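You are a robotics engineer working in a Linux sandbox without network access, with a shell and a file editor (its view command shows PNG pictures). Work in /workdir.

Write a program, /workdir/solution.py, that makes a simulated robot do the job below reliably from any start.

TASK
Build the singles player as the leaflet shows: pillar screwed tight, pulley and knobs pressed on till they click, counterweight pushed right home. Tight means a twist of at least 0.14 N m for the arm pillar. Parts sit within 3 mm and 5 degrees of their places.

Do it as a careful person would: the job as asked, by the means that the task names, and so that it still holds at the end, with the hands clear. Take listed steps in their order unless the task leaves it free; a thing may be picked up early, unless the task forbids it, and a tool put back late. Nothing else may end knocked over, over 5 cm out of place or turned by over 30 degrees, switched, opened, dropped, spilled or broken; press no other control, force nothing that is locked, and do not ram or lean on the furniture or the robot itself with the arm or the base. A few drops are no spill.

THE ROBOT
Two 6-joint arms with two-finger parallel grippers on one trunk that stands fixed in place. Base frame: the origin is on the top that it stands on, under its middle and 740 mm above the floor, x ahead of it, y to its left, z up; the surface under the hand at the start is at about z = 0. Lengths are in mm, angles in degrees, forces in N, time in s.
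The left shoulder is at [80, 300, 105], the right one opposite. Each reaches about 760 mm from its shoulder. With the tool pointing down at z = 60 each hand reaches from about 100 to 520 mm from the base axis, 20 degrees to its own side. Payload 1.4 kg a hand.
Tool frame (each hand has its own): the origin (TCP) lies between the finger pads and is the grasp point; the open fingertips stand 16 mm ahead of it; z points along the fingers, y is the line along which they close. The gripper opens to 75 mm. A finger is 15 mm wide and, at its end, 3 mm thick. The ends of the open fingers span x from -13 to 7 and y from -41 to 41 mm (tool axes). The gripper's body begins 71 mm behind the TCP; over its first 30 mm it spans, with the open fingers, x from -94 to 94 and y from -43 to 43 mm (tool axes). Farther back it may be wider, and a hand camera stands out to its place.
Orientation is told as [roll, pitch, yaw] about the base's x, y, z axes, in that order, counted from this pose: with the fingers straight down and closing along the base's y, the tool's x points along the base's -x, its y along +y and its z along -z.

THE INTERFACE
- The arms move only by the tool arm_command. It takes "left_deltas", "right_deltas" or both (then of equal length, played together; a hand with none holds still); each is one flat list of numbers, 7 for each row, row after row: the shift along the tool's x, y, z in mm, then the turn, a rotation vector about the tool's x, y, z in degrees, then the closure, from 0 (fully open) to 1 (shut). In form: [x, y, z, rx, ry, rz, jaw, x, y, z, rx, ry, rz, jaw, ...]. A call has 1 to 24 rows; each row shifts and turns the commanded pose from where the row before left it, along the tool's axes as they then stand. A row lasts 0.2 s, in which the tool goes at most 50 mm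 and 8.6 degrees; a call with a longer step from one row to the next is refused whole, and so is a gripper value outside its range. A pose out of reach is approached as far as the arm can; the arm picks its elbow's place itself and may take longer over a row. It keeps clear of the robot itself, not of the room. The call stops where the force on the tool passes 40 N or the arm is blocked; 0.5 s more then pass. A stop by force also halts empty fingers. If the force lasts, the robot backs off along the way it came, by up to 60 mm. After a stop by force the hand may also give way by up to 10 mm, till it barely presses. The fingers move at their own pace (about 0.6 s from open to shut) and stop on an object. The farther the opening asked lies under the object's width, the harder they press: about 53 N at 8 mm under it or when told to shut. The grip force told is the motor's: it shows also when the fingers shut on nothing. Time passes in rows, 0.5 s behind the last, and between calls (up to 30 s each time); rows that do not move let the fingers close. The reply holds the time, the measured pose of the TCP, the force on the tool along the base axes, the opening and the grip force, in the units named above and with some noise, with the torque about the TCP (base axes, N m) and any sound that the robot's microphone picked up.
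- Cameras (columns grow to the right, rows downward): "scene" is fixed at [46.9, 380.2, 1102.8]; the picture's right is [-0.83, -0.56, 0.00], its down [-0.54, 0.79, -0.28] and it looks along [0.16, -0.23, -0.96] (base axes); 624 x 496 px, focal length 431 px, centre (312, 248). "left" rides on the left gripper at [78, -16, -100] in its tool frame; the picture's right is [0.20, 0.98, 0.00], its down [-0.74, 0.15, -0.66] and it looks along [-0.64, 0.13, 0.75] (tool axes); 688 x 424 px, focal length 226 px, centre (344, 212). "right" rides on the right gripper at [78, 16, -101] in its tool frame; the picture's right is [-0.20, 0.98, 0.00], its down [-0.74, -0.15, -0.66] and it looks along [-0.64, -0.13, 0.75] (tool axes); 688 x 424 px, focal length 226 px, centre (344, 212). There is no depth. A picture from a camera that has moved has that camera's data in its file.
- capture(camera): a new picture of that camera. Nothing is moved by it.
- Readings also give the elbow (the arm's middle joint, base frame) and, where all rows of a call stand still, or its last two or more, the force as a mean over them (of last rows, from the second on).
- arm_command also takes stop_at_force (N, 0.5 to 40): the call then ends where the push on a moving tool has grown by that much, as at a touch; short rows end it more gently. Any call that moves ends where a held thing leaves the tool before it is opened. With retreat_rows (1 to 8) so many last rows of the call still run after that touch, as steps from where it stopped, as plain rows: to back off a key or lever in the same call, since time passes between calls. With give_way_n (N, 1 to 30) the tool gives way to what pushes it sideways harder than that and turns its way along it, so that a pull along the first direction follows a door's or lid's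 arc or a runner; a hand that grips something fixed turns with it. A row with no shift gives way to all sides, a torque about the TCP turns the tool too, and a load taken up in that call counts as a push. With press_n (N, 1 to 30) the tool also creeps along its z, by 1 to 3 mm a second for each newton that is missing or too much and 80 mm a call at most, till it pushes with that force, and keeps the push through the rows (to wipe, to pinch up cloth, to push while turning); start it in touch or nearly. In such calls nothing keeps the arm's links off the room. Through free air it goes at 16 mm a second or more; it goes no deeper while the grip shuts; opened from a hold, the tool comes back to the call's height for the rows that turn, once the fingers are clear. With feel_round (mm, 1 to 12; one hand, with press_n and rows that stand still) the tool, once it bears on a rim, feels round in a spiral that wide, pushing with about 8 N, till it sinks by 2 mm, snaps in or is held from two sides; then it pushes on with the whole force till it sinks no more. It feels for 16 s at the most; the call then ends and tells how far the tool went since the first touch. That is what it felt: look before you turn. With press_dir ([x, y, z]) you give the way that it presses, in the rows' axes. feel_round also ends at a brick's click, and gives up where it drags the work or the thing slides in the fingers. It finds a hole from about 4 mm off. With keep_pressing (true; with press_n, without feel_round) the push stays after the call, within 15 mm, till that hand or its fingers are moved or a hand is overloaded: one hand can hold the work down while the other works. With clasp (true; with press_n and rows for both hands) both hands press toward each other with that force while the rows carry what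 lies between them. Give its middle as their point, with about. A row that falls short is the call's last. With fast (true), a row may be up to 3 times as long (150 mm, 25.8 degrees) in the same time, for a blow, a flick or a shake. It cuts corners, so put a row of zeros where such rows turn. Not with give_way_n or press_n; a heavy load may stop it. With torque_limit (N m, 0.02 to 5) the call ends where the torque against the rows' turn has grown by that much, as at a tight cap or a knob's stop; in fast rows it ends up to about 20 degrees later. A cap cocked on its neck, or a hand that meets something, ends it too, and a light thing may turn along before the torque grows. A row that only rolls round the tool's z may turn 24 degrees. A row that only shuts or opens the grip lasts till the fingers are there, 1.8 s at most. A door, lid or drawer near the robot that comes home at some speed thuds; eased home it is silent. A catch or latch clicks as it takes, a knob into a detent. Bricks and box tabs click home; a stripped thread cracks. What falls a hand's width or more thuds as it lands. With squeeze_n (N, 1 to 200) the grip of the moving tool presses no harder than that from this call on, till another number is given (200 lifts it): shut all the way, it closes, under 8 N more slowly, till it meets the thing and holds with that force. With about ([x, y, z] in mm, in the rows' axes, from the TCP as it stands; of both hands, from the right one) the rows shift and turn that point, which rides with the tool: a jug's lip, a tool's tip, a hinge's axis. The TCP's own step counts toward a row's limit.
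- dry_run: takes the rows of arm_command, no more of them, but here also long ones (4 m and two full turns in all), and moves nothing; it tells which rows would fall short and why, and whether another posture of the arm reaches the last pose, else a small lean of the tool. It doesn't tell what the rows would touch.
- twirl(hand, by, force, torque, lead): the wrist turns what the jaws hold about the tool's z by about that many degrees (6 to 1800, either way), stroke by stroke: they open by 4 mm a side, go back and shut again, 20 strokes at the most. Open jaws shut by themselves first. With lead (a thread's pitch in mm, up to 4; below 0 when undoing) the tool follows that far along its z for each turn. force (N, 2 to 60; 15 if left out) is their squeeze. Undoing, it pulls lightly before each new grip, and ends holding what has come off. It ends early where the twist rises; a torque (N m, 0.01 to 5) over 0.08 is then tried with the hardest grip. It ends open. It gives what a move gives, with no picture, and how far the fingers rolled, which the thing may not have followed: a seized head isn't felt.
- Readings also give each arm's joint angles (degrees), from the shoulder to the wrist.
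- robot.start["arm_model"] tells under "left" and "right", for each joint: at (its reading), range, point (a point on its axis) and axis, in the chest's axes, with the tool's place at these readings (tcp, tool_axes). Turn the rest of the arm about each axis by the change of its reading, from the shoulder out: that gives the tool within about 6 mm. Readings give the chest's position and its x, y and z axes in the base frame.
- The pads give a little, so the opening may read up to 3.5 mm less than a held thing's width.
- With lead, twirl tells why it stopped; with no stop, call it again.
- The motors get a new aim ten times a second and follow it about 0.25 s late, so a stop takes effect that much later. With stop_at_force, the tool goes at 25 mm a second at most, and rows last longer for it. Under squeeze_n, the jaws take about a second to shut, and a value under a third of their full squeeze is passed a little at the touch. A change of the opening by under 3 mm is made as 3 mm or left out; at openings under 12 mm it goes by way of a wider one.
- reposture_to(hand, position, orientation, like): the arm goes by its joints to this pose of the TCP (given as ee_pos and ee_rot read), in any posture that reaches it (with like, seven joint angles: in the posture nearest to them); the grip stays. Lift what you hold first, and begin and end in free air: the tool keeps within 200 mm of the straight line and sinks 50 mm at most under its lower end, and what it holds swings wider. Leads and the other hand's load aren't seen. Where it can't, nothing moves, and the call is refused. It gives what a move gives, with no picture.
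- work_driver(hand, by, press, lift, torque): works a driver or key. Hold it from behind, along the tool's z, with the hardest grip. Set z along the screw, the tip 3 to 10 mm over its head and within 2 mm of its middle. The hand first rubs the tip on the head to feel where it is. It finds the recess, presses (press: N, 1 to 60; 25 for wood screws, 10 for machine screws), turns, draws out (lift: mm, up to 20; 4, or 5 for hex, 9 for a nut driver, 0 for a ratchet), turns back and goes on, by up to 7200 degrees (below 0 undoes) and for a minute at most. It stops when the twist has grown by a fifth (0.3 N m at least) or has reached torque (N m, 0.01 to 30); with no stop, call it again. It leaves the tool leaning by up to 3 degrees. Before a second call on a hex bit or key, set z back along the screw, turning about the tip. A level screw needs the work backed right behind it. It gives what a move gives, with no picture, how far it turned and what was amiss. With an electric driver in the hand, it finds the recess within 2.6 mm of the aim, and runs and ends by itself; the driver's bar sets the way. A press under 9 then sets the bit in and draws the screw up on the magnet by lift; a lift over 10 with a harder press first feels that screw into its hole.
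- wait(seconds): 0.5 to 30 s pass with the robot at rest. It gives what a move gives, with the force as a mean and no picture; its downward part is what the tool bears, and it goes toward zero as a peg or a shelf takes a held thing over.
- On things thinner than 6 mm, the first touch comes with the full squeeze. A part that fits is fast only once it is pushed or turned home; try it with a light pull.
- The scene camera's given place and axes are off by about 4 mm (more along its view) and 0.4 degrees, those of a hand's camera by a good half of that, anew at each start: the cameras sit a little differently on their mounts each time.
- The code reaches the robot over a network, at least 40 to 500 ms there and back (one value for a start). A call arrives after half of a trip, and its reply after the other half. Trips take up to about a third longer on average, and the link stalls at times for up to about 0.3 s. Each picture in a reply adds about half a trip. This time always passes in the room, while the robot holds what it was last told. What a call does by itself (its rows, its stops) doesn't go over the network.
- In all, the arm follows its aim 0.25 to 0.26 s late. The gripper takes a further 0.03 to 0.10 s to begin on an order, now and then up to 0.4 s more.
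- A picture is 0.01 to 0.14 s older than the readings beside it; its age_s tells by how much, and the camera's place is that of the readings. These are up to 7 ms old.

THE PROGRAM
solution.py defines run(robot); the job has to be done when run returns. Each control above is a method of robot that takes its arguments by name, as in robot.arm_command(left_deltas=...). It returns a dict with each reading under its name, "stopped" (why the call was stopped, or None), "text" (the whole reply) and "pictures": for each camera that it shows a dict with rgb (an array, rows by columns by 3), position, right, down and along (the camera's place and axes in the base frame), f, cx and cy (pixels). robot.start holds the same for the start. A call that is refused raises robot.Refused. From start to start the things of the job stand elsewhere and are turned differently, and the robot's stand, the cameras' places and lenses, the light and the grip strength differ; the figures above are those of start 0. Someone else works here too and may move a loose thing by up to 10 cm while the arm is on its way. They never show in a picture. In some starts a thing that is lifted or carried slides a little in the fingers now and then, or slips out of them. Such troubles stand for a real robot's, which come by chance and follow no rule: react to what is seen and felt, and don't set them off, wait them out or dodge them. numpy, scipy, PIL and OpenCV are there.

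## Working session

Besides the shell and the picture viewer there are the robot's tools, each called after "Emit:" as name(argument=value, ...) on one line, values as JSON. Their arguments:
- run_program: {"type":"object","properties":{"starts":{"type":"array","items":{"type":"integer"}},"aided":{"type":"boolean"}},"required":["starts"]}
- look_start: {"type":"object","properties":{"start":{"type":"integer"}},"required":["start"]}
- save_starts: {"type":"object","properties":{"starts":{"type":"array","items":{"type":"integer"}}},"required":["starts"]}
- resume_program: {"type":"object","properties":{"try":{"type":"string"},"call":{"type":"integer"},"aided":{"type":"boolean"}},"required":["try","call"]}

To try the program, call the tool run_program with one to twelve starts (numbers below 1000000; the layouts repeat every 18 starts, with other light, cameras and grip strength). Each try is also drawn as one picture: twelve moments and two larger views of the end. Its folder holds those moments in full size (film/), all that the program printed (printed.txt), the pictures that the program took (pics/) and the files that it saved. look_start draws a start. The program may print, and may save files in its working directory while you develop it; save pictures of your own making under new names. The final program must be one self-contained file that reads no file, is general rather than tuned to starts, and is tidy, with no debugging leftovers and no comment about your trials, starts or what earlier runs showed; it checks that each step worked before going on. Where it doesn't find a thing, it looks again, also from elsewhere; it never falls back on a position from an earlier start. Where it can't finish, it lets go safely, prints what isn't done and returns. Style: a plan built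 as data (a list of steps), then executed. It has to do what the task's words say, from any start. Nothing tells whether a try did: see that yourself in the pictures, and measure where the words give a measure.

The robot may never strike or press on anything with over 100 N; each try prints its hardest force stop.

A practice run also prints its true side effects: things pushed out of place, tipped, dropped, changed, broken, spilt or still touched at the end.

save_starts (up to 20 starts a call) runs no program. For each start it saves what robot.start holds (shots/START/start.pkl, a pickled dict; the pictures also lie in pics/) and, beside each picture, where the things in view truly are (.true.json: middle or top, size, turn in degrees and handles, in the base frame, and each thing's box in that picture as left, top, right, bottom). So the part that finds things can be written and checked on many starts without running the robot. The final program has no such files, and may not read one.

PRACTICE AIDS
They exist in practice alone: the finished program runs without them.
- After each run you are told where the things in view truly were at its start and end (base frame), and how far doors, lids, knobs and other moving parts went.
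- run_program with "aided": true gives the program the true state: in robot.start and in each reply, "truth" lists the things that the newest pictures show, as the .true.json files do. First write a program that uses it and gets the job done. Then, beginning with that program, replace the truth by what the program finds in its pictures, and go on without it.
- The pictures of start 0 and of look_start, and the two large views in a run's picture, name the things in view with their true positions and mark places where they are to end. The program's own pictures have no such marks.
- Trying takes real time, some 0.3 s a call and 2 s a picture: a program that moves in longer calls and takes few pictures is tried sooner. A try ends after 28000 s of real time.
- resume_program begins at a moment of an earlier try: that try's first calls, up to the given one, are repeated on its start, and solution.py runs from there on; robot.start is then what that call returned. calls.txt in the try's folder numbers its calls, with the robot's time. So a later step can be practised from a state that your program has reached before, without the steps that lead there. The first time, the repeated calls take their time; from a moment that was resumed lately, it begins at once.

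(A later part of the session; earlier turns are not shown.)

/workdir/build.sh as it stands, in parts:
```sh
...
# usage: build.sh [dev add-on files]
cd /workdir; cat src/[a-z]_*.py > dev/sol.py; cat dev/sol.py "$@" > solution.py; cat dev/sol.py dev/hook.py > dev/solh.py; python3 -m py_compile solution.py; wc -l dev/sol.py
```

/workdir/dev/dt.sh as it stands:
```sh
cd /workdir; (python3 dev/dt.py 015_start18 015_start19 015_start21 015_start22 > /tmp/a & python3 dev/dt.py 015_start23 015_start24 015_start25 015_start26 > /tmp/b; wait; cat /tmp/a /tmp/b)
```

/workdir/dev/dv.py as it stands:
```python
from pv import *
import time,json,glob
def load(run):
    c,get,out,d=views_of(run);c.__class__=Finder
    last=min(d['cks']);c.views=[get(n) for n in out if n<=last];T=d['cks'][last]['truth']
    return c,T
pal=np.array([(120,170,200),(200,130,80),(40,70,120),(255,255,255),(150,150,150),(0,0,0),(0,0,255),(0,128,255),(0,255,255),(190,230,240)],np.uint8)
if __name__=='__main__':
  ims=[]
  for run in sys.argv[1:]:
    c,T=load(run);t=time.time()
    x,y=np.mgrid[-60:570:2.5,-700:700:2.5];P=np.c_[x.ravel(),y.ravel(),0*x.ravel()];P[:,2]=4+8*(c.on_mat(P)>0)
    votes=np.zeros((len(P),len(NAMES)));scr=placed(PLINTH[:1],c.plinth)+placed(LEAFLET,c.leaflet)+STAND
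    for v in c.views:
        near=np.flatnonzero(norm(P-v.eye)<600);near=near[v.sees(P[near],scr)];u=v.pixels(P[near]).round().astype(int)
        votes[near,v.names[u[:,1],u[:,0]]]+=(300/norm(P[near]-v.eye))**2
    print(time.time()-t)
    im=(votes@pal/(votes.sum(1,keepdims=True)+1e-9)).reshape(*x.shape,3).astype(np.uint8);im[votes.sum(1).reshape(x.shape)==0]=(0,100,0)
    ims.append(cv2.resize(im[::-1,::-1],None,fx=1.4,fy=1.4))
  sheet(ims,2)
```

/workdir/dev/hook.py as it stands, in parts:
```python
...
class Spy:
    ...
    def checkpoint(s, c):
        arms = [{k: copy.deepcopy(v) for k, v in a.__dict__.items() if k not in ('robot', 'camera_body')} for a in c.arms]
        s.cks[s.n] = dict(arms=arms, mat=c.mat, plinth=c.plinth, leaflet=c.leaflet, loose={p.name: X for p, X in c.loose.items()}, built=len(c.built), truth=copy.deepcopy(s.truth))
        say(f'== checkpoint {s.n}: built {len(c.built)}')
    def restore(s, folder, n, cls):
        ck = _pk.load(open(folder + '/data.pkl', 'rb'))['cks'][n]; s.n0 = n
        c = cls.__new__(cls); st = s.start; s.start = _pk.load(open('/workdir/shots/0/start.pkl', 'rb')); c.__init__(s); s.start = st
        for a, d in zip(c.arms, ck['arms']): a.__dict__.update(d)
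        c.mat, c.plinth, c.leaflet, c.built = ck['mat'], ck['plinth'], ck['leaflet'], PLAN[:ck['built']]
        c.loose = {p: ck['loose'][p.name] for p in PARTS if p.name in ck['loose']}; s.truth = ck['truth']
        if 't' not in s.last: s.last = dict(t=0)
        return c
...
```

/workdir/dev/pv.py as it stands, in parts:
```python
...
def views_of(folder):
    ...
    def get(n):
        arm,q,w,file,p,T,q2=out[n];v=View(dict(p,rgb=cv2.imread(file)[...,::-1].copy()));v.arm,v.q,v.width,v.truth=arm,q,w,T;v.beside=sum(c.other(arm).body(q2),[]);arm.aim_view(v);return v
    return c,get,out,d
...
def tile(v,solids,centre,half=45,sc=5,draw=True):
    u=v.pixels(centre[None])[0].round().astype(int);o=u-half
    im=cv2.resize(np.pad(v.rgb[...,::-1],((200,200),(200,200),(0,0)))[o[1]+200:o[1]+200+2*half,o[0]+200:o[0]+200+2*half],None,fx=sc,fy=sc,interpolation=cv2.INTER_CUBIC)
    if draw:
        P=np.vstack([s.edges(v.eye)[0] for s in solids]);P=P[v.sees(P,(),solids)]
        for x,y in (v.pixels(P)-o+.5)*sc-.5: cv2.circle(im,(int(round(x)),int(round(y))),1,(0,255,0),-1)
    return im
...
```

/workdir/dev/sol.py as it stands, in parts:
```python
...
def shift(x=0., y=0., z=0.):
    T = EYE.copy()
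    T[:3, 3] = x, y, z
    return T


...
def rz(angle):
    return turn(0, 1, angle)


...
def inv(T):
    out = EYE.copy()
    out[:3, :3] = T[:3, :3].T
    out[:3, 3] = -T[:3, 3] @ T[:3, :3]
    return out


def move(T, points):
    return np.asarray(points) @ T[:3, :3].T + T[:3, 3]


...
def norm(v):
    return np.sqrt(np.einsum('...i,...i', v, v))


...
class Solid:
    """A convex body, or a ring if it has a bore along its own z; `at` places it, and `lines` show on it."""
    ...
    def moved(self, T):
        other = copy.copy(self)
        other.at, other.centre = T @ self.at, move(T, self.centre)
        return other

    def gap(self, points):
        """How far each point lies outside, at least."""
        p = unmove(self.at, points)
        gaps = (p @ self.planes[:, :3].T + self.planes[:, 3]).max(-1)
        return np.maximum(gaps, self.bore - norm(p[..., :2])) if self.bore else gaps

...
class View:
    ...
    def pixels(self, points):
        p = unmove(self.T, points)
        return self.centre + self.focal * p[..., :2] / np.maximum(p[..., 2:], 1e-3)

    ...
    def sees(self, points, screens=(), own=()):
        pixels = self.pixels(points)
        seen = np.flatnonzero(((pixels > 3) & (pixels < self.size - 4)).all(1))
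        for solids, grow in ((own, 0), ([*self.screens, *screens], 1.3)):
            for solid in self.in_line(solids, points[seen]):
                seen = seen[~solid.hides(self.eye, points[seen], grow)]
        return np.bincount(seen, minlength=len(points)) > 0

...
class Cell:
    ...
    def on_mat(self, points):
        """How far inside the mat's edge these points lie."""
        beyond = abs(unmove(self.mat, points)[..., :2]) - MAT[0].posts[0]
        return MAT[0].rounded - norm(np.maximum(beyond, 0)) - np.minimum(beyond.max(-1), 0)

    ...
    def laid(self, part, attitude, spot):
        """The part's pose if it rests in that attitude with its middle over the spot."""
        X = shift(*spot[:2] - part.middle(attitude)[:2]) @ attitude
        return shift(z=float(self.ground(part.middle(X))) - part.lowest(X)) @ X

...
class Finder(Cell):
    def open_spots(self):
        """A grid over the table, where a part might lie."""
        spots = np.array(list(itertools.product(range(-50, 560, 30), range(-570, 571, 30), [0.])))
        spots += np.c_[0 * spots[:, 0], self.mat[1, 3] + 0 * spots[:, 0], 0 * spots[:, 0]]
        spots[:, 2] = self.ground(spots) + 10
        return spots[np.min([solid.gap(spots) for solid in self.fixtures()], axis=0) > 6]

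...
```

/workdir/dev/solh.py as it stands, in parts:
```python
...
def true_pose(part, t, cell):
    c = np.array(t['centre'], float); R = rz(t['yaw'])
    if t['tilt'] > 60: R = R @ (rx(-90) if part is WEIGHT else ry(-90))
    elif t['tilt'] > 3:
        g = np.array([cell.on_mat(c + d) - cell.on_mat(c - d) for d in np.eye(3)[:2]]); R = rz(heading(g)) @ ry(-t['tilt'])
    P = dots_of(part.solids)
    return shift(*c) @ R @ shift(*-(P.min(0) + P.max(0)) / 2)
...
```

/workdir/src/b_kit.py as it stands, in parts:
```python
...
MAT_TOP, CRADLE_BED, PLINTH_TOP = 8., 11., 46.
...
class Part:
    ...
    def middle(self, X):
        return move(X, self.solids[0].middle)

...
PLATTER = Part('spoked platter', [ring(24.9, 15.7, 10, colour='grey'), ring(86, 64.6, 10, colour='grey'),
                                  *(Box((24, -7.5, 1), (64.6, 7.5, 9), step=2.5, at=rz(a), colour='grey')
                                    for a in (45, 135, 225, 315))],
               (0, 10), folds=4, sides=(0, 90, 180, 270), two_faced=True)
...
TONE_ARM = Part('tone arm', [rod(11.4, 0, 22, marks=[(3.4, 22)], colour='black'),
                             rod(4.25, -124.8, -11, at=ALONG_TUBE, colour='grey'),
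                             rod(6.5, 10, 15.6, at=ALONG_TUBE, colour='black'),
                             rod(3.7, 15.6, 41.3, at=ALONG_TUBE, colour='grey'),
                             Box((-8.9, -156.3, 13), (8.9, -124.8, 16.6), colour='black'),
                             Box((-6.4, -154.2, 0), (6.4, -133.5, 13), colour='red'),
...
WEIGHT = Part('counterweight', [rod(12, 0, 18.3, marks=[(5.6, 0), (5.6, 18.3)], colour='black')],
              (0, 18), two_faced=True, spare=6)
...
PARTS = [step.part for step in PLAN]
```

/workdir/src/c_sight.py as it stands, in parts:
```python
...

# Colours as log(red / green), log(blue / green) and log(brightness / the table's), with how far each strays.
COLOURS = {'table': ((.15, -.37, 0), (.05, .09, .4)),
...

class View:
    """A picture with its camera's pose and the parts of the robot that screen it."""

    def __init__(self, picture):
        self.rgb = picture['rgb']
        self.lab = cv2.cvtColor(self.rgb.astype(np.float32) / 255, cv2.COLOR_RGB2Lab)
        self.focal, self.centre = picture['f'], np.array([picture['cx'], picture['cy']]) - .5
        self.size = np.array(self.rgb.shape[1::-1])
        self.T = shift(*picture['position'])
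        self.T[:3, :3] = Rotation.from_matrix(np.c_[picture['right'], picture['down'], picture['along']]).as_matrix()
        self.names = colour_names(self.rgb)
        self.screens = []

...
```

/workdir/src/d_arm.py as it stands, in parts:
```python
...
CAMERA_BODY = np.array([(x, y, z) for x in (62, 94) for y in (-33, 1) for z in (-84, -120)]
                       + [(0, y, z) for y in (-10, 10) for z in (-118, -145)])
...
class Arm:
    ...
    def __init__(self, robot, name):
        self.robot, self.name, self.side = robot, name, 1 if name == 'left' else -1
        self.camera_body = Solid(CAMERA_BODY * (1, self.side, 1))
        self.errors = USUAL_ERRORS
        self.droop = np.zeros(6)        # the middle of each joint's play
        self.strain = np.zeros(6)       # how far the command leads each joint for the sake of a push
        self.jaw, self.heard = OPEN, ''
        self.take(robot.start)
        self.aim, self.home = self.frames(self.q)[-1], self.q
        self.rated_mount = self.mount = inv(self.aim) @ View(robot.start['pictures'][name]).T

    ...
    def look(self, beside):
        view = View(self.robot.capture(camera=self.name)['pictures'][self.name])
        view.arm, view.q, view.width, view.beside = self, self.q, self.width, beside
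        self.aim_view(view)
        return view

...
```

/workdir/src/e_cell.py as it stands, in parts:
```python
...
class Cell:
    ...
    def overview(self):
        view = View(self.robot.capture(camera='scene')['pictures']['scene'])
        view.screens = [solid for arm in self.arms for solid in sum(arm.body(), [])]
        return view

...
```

```bash
cd /workdir && cat > dev/dc.py <<'E'
from dv import *
import pickle
out=[]
for run in sys.argv[1:]:
    c,T=load('015_start'+run);t=T['walnut plinth'];G=c.plinth@inv(shift(*t['centre'][:2],PLINTH_TOP)@rz(t['yaw']))
    c.loose={p:G@true_pose(p,T[p.name],c) for p in PARTS}
    for p,X in c.loose.items():
        if not(3<T[p.name]['tilt']<60 or p is WEIGHT): c.loose[p]=c.laid(p,X,p.middle(X))
    things=c.things();S=c.open_spots();S[:,2]-=10;S=S[np.min([s.gap(S) for s in things],axis=0)>12]
    groups={'table':(S[(c.on_mat(S)<-12)&(S[:,0]>-30)],things),'blue':(S[c.on_mat(S)>12],things),'brown':(move(c.plinth,[(x,y,0) for x in range(-120,121,20) for y in range(-95,96,19)]),things[1:])}
    for p,X in c.loose.items():
        s=p.solids[1 if p in(PLATTER,TONE_ARM) else 0].moved(X);P=s.centre+np.random.default_rng(0).uniform(-1,1,(6000,3))*s.radius;P=P[s.gap(P)<-2.5][:60]
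        groups[p.name]=(P,c.things(p))
    for k,v in enumerate(c.views):
        d={}
        for n,(P,scr) in groups.items():
            P=P[norm(P-v.eye)<520]
            if len(P): 
                P=P[v.sees(P,scr)];u=v.pixels(P).round().astype(int)
                if len(P)>=8: d[n]=cv2.GaussianBlur(v.rgb,(0,0),.6)[u[:,1],u[:,0]]
        out.append((run,v.arm.name,k,d,v.rgb.mean()))
pickle.dump(out,open('/tmp/colours.pkl','wb'))
E
python3 dev/dc.py 18 19 21 22 23 24 25 26; cat > dev/dc2.py <<'E'
import pickle,numpy as np
np.set_printoptions(suppress=True,precision=2,linewidth=200)
D=pickle.load(open('/tmp/colours.pkl','rb'))
def tone(c): c=np.log(c+4.);return np.stack([c[...,0]-c[...,1],c[...,2]-c[...,1],np.log(np.exp(c).mean(-1))],-1)
if __name__=='__main__':
  for key in sorted({(r,a) for r,a,*_ in D}):
    o=[]
    for n in ('blue','table','volume knob','spoked platter'):
        M=np.array([np.median(tone(d[n]),0) for r,a,k,d,m in D if (r,a)==key and n in d])
        if len(M): o.append(f'{n[:4]} {np.median(M,0)} sd{(M.std(0)*100).round().astype(int)}')
    print(*key,round(np.mean([m for r,a,k,d,m in D if (r,a)==key])),*o)
E
python3 dev/dc2.py
```

```text
18 left 115 blue [-0.13  0.15  4.92] sd[0 0 9] tabl [ 0.2  -0.34  4.96] sd[ 2  6 12] volu [ 0.1  -0.23  5.17] sd[0 0 0] spok [ 0.06 -0.06  5.12] sd[ 0  0 18]
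18 right 109 blue [-0.17  0.18  4.87] sd[ 1  1 11] tabl [ 0.15 -0.31  4.95] sd[ 2  5 13] volu [ 0.06 -0.23  5.26] sd[ 2  1 12] spok [-0.01 -0.04  4.78] sd[0 0 0]
19 left 105 blue [-0.1   0.07  4.85] sd[ 1  1 10] tabl [ 0.2  -0.41  4.95] sd[ 1  4 10] spok [ 0.06 -0.12  4.98] sd[0 0 9]
19 right 172 blue [-0.07  0.05  5.28] sd[1 0 7] tabl [ 0.08 -0.42  5.38] sd[6 4 4] volu [ 0.   -0.09  5.52] sd[0 3 1] spok [ 0.07 -0.11  5.33] sd[0 0 0]
21 left 90 blue [-0.11  0.13  4.65] sd[0 0 9] tabl [ 0.21 -0.37  4.76] sd[1 3 8] volu [ 0.12 -0.27  5.08] sd[ 0  0 14] spok [ 0.08 -0.08  4.79] sd[0 0 3]
21 right 123 blue [-0.16  0.15  4.9 ] sd[0 0 4] tabl [ 0.16 -0.34  5.03] sd[1 3 6] volu [ 0.07 -0.26  5.28] sd[0 0 8] spok [ 0.02 -0.08  4.92] sd[ 0  0 11]
22 left 106 blue [-0.16  0.17  4.91] sd[0 0 8] tabl [ 0.17 -0.34  4.91] sd[ 1  2 11] volu [ 0.06 -0.22  4.76] sd[ 1  3 36] spok [ 0.02 -0.05  4.94] sd[1 1 5]
22 right 99 blue [-0.17  0.18  4.95] sd[0 0 8] tabl [ 0.17 -0.33  4.9 ] sd[1 2 7] volu [ 0.07 -0.24  5.25] sd[ 1  1 10] spok [ 0.01 -0.05  4.87] sd[0 0 0]
23 left 106 blue [-0.18  0.18  4.94] sd[0 0 9] tabl [ 0.16 -0.34  4.94] sd[1 2 7] volu [ 0.02 -0.21  5.45] sd[ 1  1 16] spok [ 0.02 -0.06  4.91] sd[ 1  0 11]
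23 right 113 blue [-0.16  0.17  4.91] sd[1 0 7] tabl [ 0.18 -0.33  5.01] sd[ 1  4 11] volu [ 0.06 -0.21  5.26] sd[ 1  2 17] spok [ 0.03 -0.07  4.76] sd[1 1 2]
24 left 108 blue [-0.1   0.07  4.82] sd[ 0  0 10] tabl [ 0.22 -0.44  4.97] sd[1 1 5] volu [ 0.12 -0.33  5.21] sd[0 0 8] spok [ 0.08 -0.15  4.81] sd[ 0  0 12]
24 right 122 blue [-0.14  0.1   4.87] sd[1 0 6] tabl [ 0.18 -0.4   5.08] sd[ 2  6 12] volu [ 0.08 -0.31  5.33] sd[1 0 5] spok [ 0.05 -0.12  4.79] sd[0 0 0]
25 left 105 blue [-0.15  0.12  4.82] sd[0 0 8] tabl [ 0.17 -0.36  4.96] sd[ 1  3 10] volu [ 0.08 -0.27  5.16] sd[1 0 6] spok [ 0.03 -0.09  4.71] sd[ 1  0 12]
25 right 123 blue [-0.16  0.16  4.94] sd[ 0  1 14] tabl [ 0.16 -0.31  5.08] sd[ 2  5 12] volu [ 0.07 -0.24  5.28] sd[1 1 8] spok [ 0.01 -0.02  4.62] sd[1 2 8]
26 left 99 blue [-0.21  0.18  4.89] sd[ 0  0 10] tabl [ 0.12 -0.32  4.89] sd[1 1 6] spok [-0.02 -0.03  5.03] sd[ 0  0 10]
26 right 113 blue [-0.22  0.19  4.82] sd[ 0  1 16] tabl [ 0.12 -0.31  5.  ] sd[ 1  2 15] volu [ 0.03 -0.22  5.34] sd[1 3 8] spok [-0.03 -0.03  4.91] sd[0 0 2]
```

```bash
cd /workdir && cat > dev/dc3.py <<'E'
from dc2 import *
ref={key:np.median(np.vstack([tone(d['blue']) for r,a,k,d,m in D if (r,a)==key and 'blue' in d]),0)-(-.17,.17,0) for key in {(r,a) for r,a,*_ in D}}
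names=list({n:0 for *_,d,m in D for n in d})
S={n:np.vstack([tone(d[n])-ref[r,a] for r,a,k,d,m in D if n in d]) for n in names}
if __name__=='__main__':
  for n,M in S.items(): print(f'{n:16}',len(M),*[np.percentile(M[:,i],[3,16,50,84,97]) for i in range(3)])
E
python3 dev/dc3.py
```

```text
table            10862 [-0.01  0.13  0.15  0.17  0.19] [-0.38 -0.35 -0.33 -0.28 -0.16] [-0.27 -0.06  0.09  0.24  0.39]
blue             6888 [-0.19 -0.18 -0.17 -0.16 -0.14] [0.15 0.16 0.17 0.18 0.19] [-0.35 -0.16  0.    0.12  0.21]
brown            10476 [0.2  0.27 0.32 0.35 0.38] [-0.34 -0.31 -0.26 -0.2  -0.13] [-0.8  -0.63 -0.44 -0.28 -0.14]
singles adapter  2920 [-0.1   0.    0.16  0.21  0.29] [-1.75 -1.48 -1.18 -0.64 -0.23] [-0.77 -0.16  0.16  0.43  0.59]
counterweight    3062 [-0.11 -0.07 -0.02  0.01  0.03] [-0.05 -0.03  0.01  0.1   0.15] [-1.26 -1.12 -0.9  -0.71 -0.54]
arm pillar       3112 [-0.18 -0.15 -0.04  0.02  0.14] [-0.28 -0.04  0.05  0.17  0.2 ] [-0.52 -0.26  0.01  0.24  0.55]
arm rest         2430 [-0.15 -0.1  -0.05 -0.02  0.01] [0.01 0.05 0.09 0.14 0.19] [-1.49 -1.29 -0.9  -0.57 -0.38]
volume knob      2476 [-0.1   0.03  0.06  0.07  0.09] [-0.27 -0.25 -0.23 -0.18  0.04] [-0.65 -0.06  0.37  0.5   0.61]
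speed knob       2771 [0.5  0.87 1.11 1.19 1.24] [-0.15 -0.12 -0.08 -0.01  0.1 ] [-0.99 -0.53 -0.21 -0.08  0.09]
motor pulley     2607 [0.04 0.14 0.26 0.29 0.41] [-1.54 -1.25 -1.02 -0.7  -0.23] [-1.23 -0.93 -0.55 -0.25  0.14]
spoked platter   1561 [-0.05 -0.01  0.01  0.02  0.03] [-0.08 -0.06 -0.04 -0.01  0.06] [-0.29 -0.15  0.05  0.2   0.36]
brass bearing    2734 [-0.01  0.2   0.27  0.33  0.47] [-1.69 -1.27 -1.07 -0.77 -0.28] [-1.44 -0.89 -0.48 -0.14  0.42]
idler wheel      2776 [0.38 0.53 0.65 0.71 0.86] [-0.81 -0.66 -0.57 -0.47 -0.36] [-1.13 -0.54 -0.1   0.13  0.29]
platter hub      2633 [-0.04 -0.01  0.01  0.04  0.12] [-0.13 -0.04 -0.01  0.02  0.05] [-2.1  -1.47 -1.11 -0.78 -0.36]
```

```bash
cd /workdir && cat > dev/dc4.py <<'E'
from dc3 import *
C={'table':((.15,-.32,.1),(.04,.07,.25)),'blue':((-.17,.17,-.05),(.035,.035,.3)),'brown':((.33,-.26,-.45),(.06,.08,.3)),'white':((.02,-.04,.55),(.04,.06,.2)),
'grey':((-.01,0,.05),(.05,.07,.28)),'black':((-.02,.04,-1.1),(.06,.08,.4)),'red':((1.05,-.07,-.25),(.25,.12,.35)),'orange':((.65,-.58,-.1),(.12,.14,.35)),
'yellow':((.2,-1.15,-.2),(.12,.35,.55)),'cream':((.06,-.22,.38),(.03,.05,.17))}
N=list(C)
def cls(M): return np.argmin([np.square((M-m)/s).sum(-1)+2*np.log(s).sum() for m,s in C.values()],0)
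print(' '*16,*[f'{n[:5]:>5}' for n in N])
for n,M in S.items(): print(f'{n:16}',*[f'{x:5.0f}' for x in np.bincount(cls(M),minlength=len(N))/len(M)*100])
print('19R')
for n in names:
    L=[tone(d[n])-ref[r,a] for r,a,k,d,m in D if n in d and (r,a)==('19','right')]
    if L: M=np.vstack(L);print(f'{n:16}',*[f'{x:5.0f}' for x in np.bincount(cls(M),minlength=len(N))/len(M)*100],np.median(M,0))
E
python3 dev/dc4.py
```

```text
                 table  blue brown white  grey black   red orang yello cream
table               90     0     0     1     1     0     0     0     1     7
blue                 0   100     0     0     0     0     0     0     0     0
brown                1     0    97     0     0     0     0     0     0     1
singles adapter      1     0     0     2     1     0     0     0    93     4
counterweight        0     1     0     0     1    98     0     0     0     0
arm pillar           5    27     0     9    55     2     0     0     0     1
arm rest             0     3     0     0     4    92     0     0     0     0
volume knob          9     1     0     2     8     5     0     0     0    76
speed knob           0     0     1     0     0     0    98     0     0     0
motor pulley         3     0     0     0     1     1     0     0    93     2
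spoked platter       0     1     0     7    92     1     0     0     0     0
brass bearing        3     0     0     1     0     0     0     0    93     2
idler wheel          0     0     2     0     0     0     0    97     0     0
platter hub          0     0     0     0     4    94     0     0     2     0
19R
table               27     2     0     0    22     0     0     0    12    37 [-0.01 -0.3   0.09]
blue                 0    99     0     0     1     0     0     0     0     0 [-0.17  0.17  0.  ]
brown                0     0    97     0     2     0     0     0     0     0 [ 0.29 -0.23 -0.42]
singles adapter      0     0     0     0     6     0     0     0    94     0 [-0.1  -0.8   0.04]
counterweight        0     0     0     0     5    95     0     0     0     0 [-0.02  0.01 -0.69]
arm pillar           0     4     0     0    96     0     0     0     0     0 [-0.08  0.03  0.19]
arm rest             0     2     0     0    11    87     0     0     0     0 [-0.03  0.07 -0.6 ]
volume knob          1    13     0     0    86     0     0     0     0     1 [-0.1   0.02  0.23]
speed knob           0     0     3     0     3     0    94     0     0     0 [ 0.71 -0.07 -0.25]
spoked platter       0     7     0     0    93     0     0     0     0     0 [-0.03  0.01  0.04]
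brass bearing       12     0     0     0     8     0     0     0    78     2 [ 0.24 -0.88 -0.5 ]
idler wheel          1     0     9     0     0     0     0    89     0     0 [ 0.44 -0.54 -0.2 ]
platter hub          0     0     0     0     0    81     0     0    19     0 [ 0.03 -0.02 -1.21]
```

```bash
cd /workdir && python3 - <<'E'
s=open('src/c_sight.py').read()
a=s.index("# Colours as log");b=s.index("class View")
s=s[:a]+'''# Colours as log(red / green), log(blue / green) and log(brightness / the mat's), with how far each strays.
COLOURS = {'table': ((.14, -.32, .1), (.055, .075, .28)),
           'blue': ((-.17, .17, 0), (.035, .035, .35)),
           'brown': ((.33, -.26, -.45), (.06, .08, .3)),
           'white': ((.02, -.04, .55), (.04, .06, .2)),
           'grey': ((-.01, 0, .05), (.05, .07, .28)),
           'black': ((-.02, .04, -1.1), (.07, .1, .4)),
           'red': ((1.05, -.07, -.25), (.25, .12, .35)),
           'orange': ((.65, -.58, -.1), (.12, .14, .35)),
           'yellow': ((.2, -1.15, -.2), (.12, .33, .55)),
           'cream': ((.06, -.22, .38), (.03, .05, .17))}
NAMES = list(COLOURS)
MISTAKEN = {('grey', 'white'): 1, ('grey', 'cream'): .2, ('grey', 'black'): .2, ('cream', 'white'): .9,
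            ('cream', 'grey'): .3, ('black', 'grey'): .2, ('red', 'orange'): .3, ('orange', 'red'): .3}   # true, seen
LIKENESS = np.array([[MISTAKEN.get((true, seen), true == seen) for true in NAMES] for seen in NAMES], np.float32)


class Camera:
    """One of the robot's cameras; the mat's blue in its first pictures sets its white balance."""

    def __init__(self, robot, name):
        self.robot, self.name = robot, name
        self.blues = [np.tile((-.15, .14, 4.9), (20, 1))]

    def capture(self):
        picture = self.robot.capture(camera=self.name)['pictures'][self.name]
        return View(picture, self.colour_names(picture['rgb']))

    def colour_names(self, rgb):
        """The nearest of COLOURS for each pixel."""
        smooth = cv2.GaussianBlur(rgb.astype(np.float32), (0, 0), .6) + 4
        r, g, b = np.log(smooth).transpose(2, 0, 1)
        tones = np.dstack([r - g, b - g, np.log(smooth.mean(2))])
        if len(self.blues) < 12:
            some = tones[::6, ::6].reshape(-1, 3)
            self.blues.append(some[(abs(some - self.blues[0][0]) < (.11, .11, .5)).all(1)])
        tones -= np.float32(np.median(np.vstack(self.blues), axis=0) - COLOURS['blue'][0])
        misses = [np.square(norm((tones - np.float32(mean)) / np.float32(stray))) + 2 * np.log(stray).sum()
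                  for mean, stray in COLOURS.values()]
        return np.where(smooth.min(2) > 224, NAMES.index('white'), np.argmin(misses, axis=0)).astype(np.uint8)


def camera_pose(picture):
    T = shift(*picture['position'])
    T[:3, :3] = Rotation.from_matrix(np.c_[picture['right'], picture['down'], picture['along']]).as_matrix()
    return T


'''+s[b:]
s=s.replace("""    def __init__(self, picture):
        self.rgb = picture['rgb']
""","""    def __init__(self, picture, names):
        self.rgb, self.names, self.T = picture['rgb'], names, camera_pose(picture)
""")
s=s.replace("""        self.T = shift(*picture['position'])
        self.T[:3, :3] = Rotation.from_matrix(np.c_[picture['right'], picture['down'], picture['along']]).as_matrix()
        self.names = colour_names(self.rgb)
        self.screens""","        self.screens")
open('src/c_sight.py','w').write(s)
s=open('src/d_arm.py').read()
s=s.replace("self.camera_body = Solid(CAMERA_BODY * (1, self.side, 1))","self.camera, self.camera_body = Camera(robot, name), Solid(CAMERA_BODY * (1, self.side, 1))")
s=s.replace("View(robot.start['pictures'][name]).T","camera_pose(robot.start['pictures'][name])")
s=s.replace("view = View(self.robot.capture(camera=self.name)['pictures'][self.name])","view = self.camera.capture()")
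open('src/d_arm.py','w').write(s)
s=open('src/e_cell.py').read()
s=s.replace("view = View(self.robot.capture(camera='scene')['pictures']['scene'])","view = Camera(self.robot, 'scene').capture()")
open('src/e_cell.py','w').write(s)
s=open('dev/pv.py').read()
s=s.replace("v=View(dict(p,rgb=cv2.imread(file)[...,::-1].copy()));","rgb=cv2.imread(file)[...,::-1].copy();v=View(dict(p,rgb=rgb),arm.camera.colour_names(rgb));")
open('dev/pv.py','w').write(s)
s=open('dev/hook.py').read()
s=s.replace("if k not in ('robot', 'camera_body')} for a in c.arms]","if k not in ('robot', 'camera_body', 'camera')} | dict(blues=[np.median(np.vstack(a.camera.blues), axis=0)[None]] * 12) for a in c.arms]")
s=s.replace("        for a, d in zip(c.arms, ck['arms']): a.__dict__.update(d)\n","        for a, d in zip(c.arms, ck['arms']): a.__dict__.update(d); a.camera.blues = d.get('blues', a.camera.blues)\n")
open('dev/hook.py','w').write(s)
E
./build.sh; bash dev/dt.sh
```

```text
1713 dev/sol.py
18 plat 77 arm 84 hub 79 adap 83 whee 89 bear 81 knob 84 knob 93 pull 82 coun 78 rest 78(32) pill 77(-5) 16
19 plat 89 arm 89 hub 86 adap 88 whee 80 bear 82 knob 83 knob 93 pull 87 coun 79 rest 85(40) pill 84(45) 15
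21 plat 80 arm 86 hub 80 adap 89 whee 91 bear 81 knob 81 knob 89 pull 79 coun 80 rest 81(56) pill 80(20) 17
22 plat 84 arm 82 hub 78 adap 87 whee 84 bear 90 knob 87 knob 92 pull 82 coun 71(64) rest 80(36) pill 73(45) 20
23 plat 82 arm 84 hub 81 adap 89 whee 88 bear 88 knob 87 knob 87 pull 87 coun 79(60) rest 76(50) !e2 t0 y22! pill 78(34) 16
24 plat 80 arm 84 hub 76 adap 79(59) whee 90 bear 85 knob 87(35) knob 88 pull 85 coun 80 rest 77(38) pill 81 16
25 plat 86 arm 78 hub 82 adap 78(64) whee 90 bear 87 knob 83(33) knob 87 pull 88 coun 74 rest 74(35) pill 69(46) 22
26 plat 86 arm 86 hub 79 adap 84 whee 85 bear 89 knob 83 knob 93 pull 86 coun 77 rest 77(49) pill 79 !e6 t0 y0! 13
```

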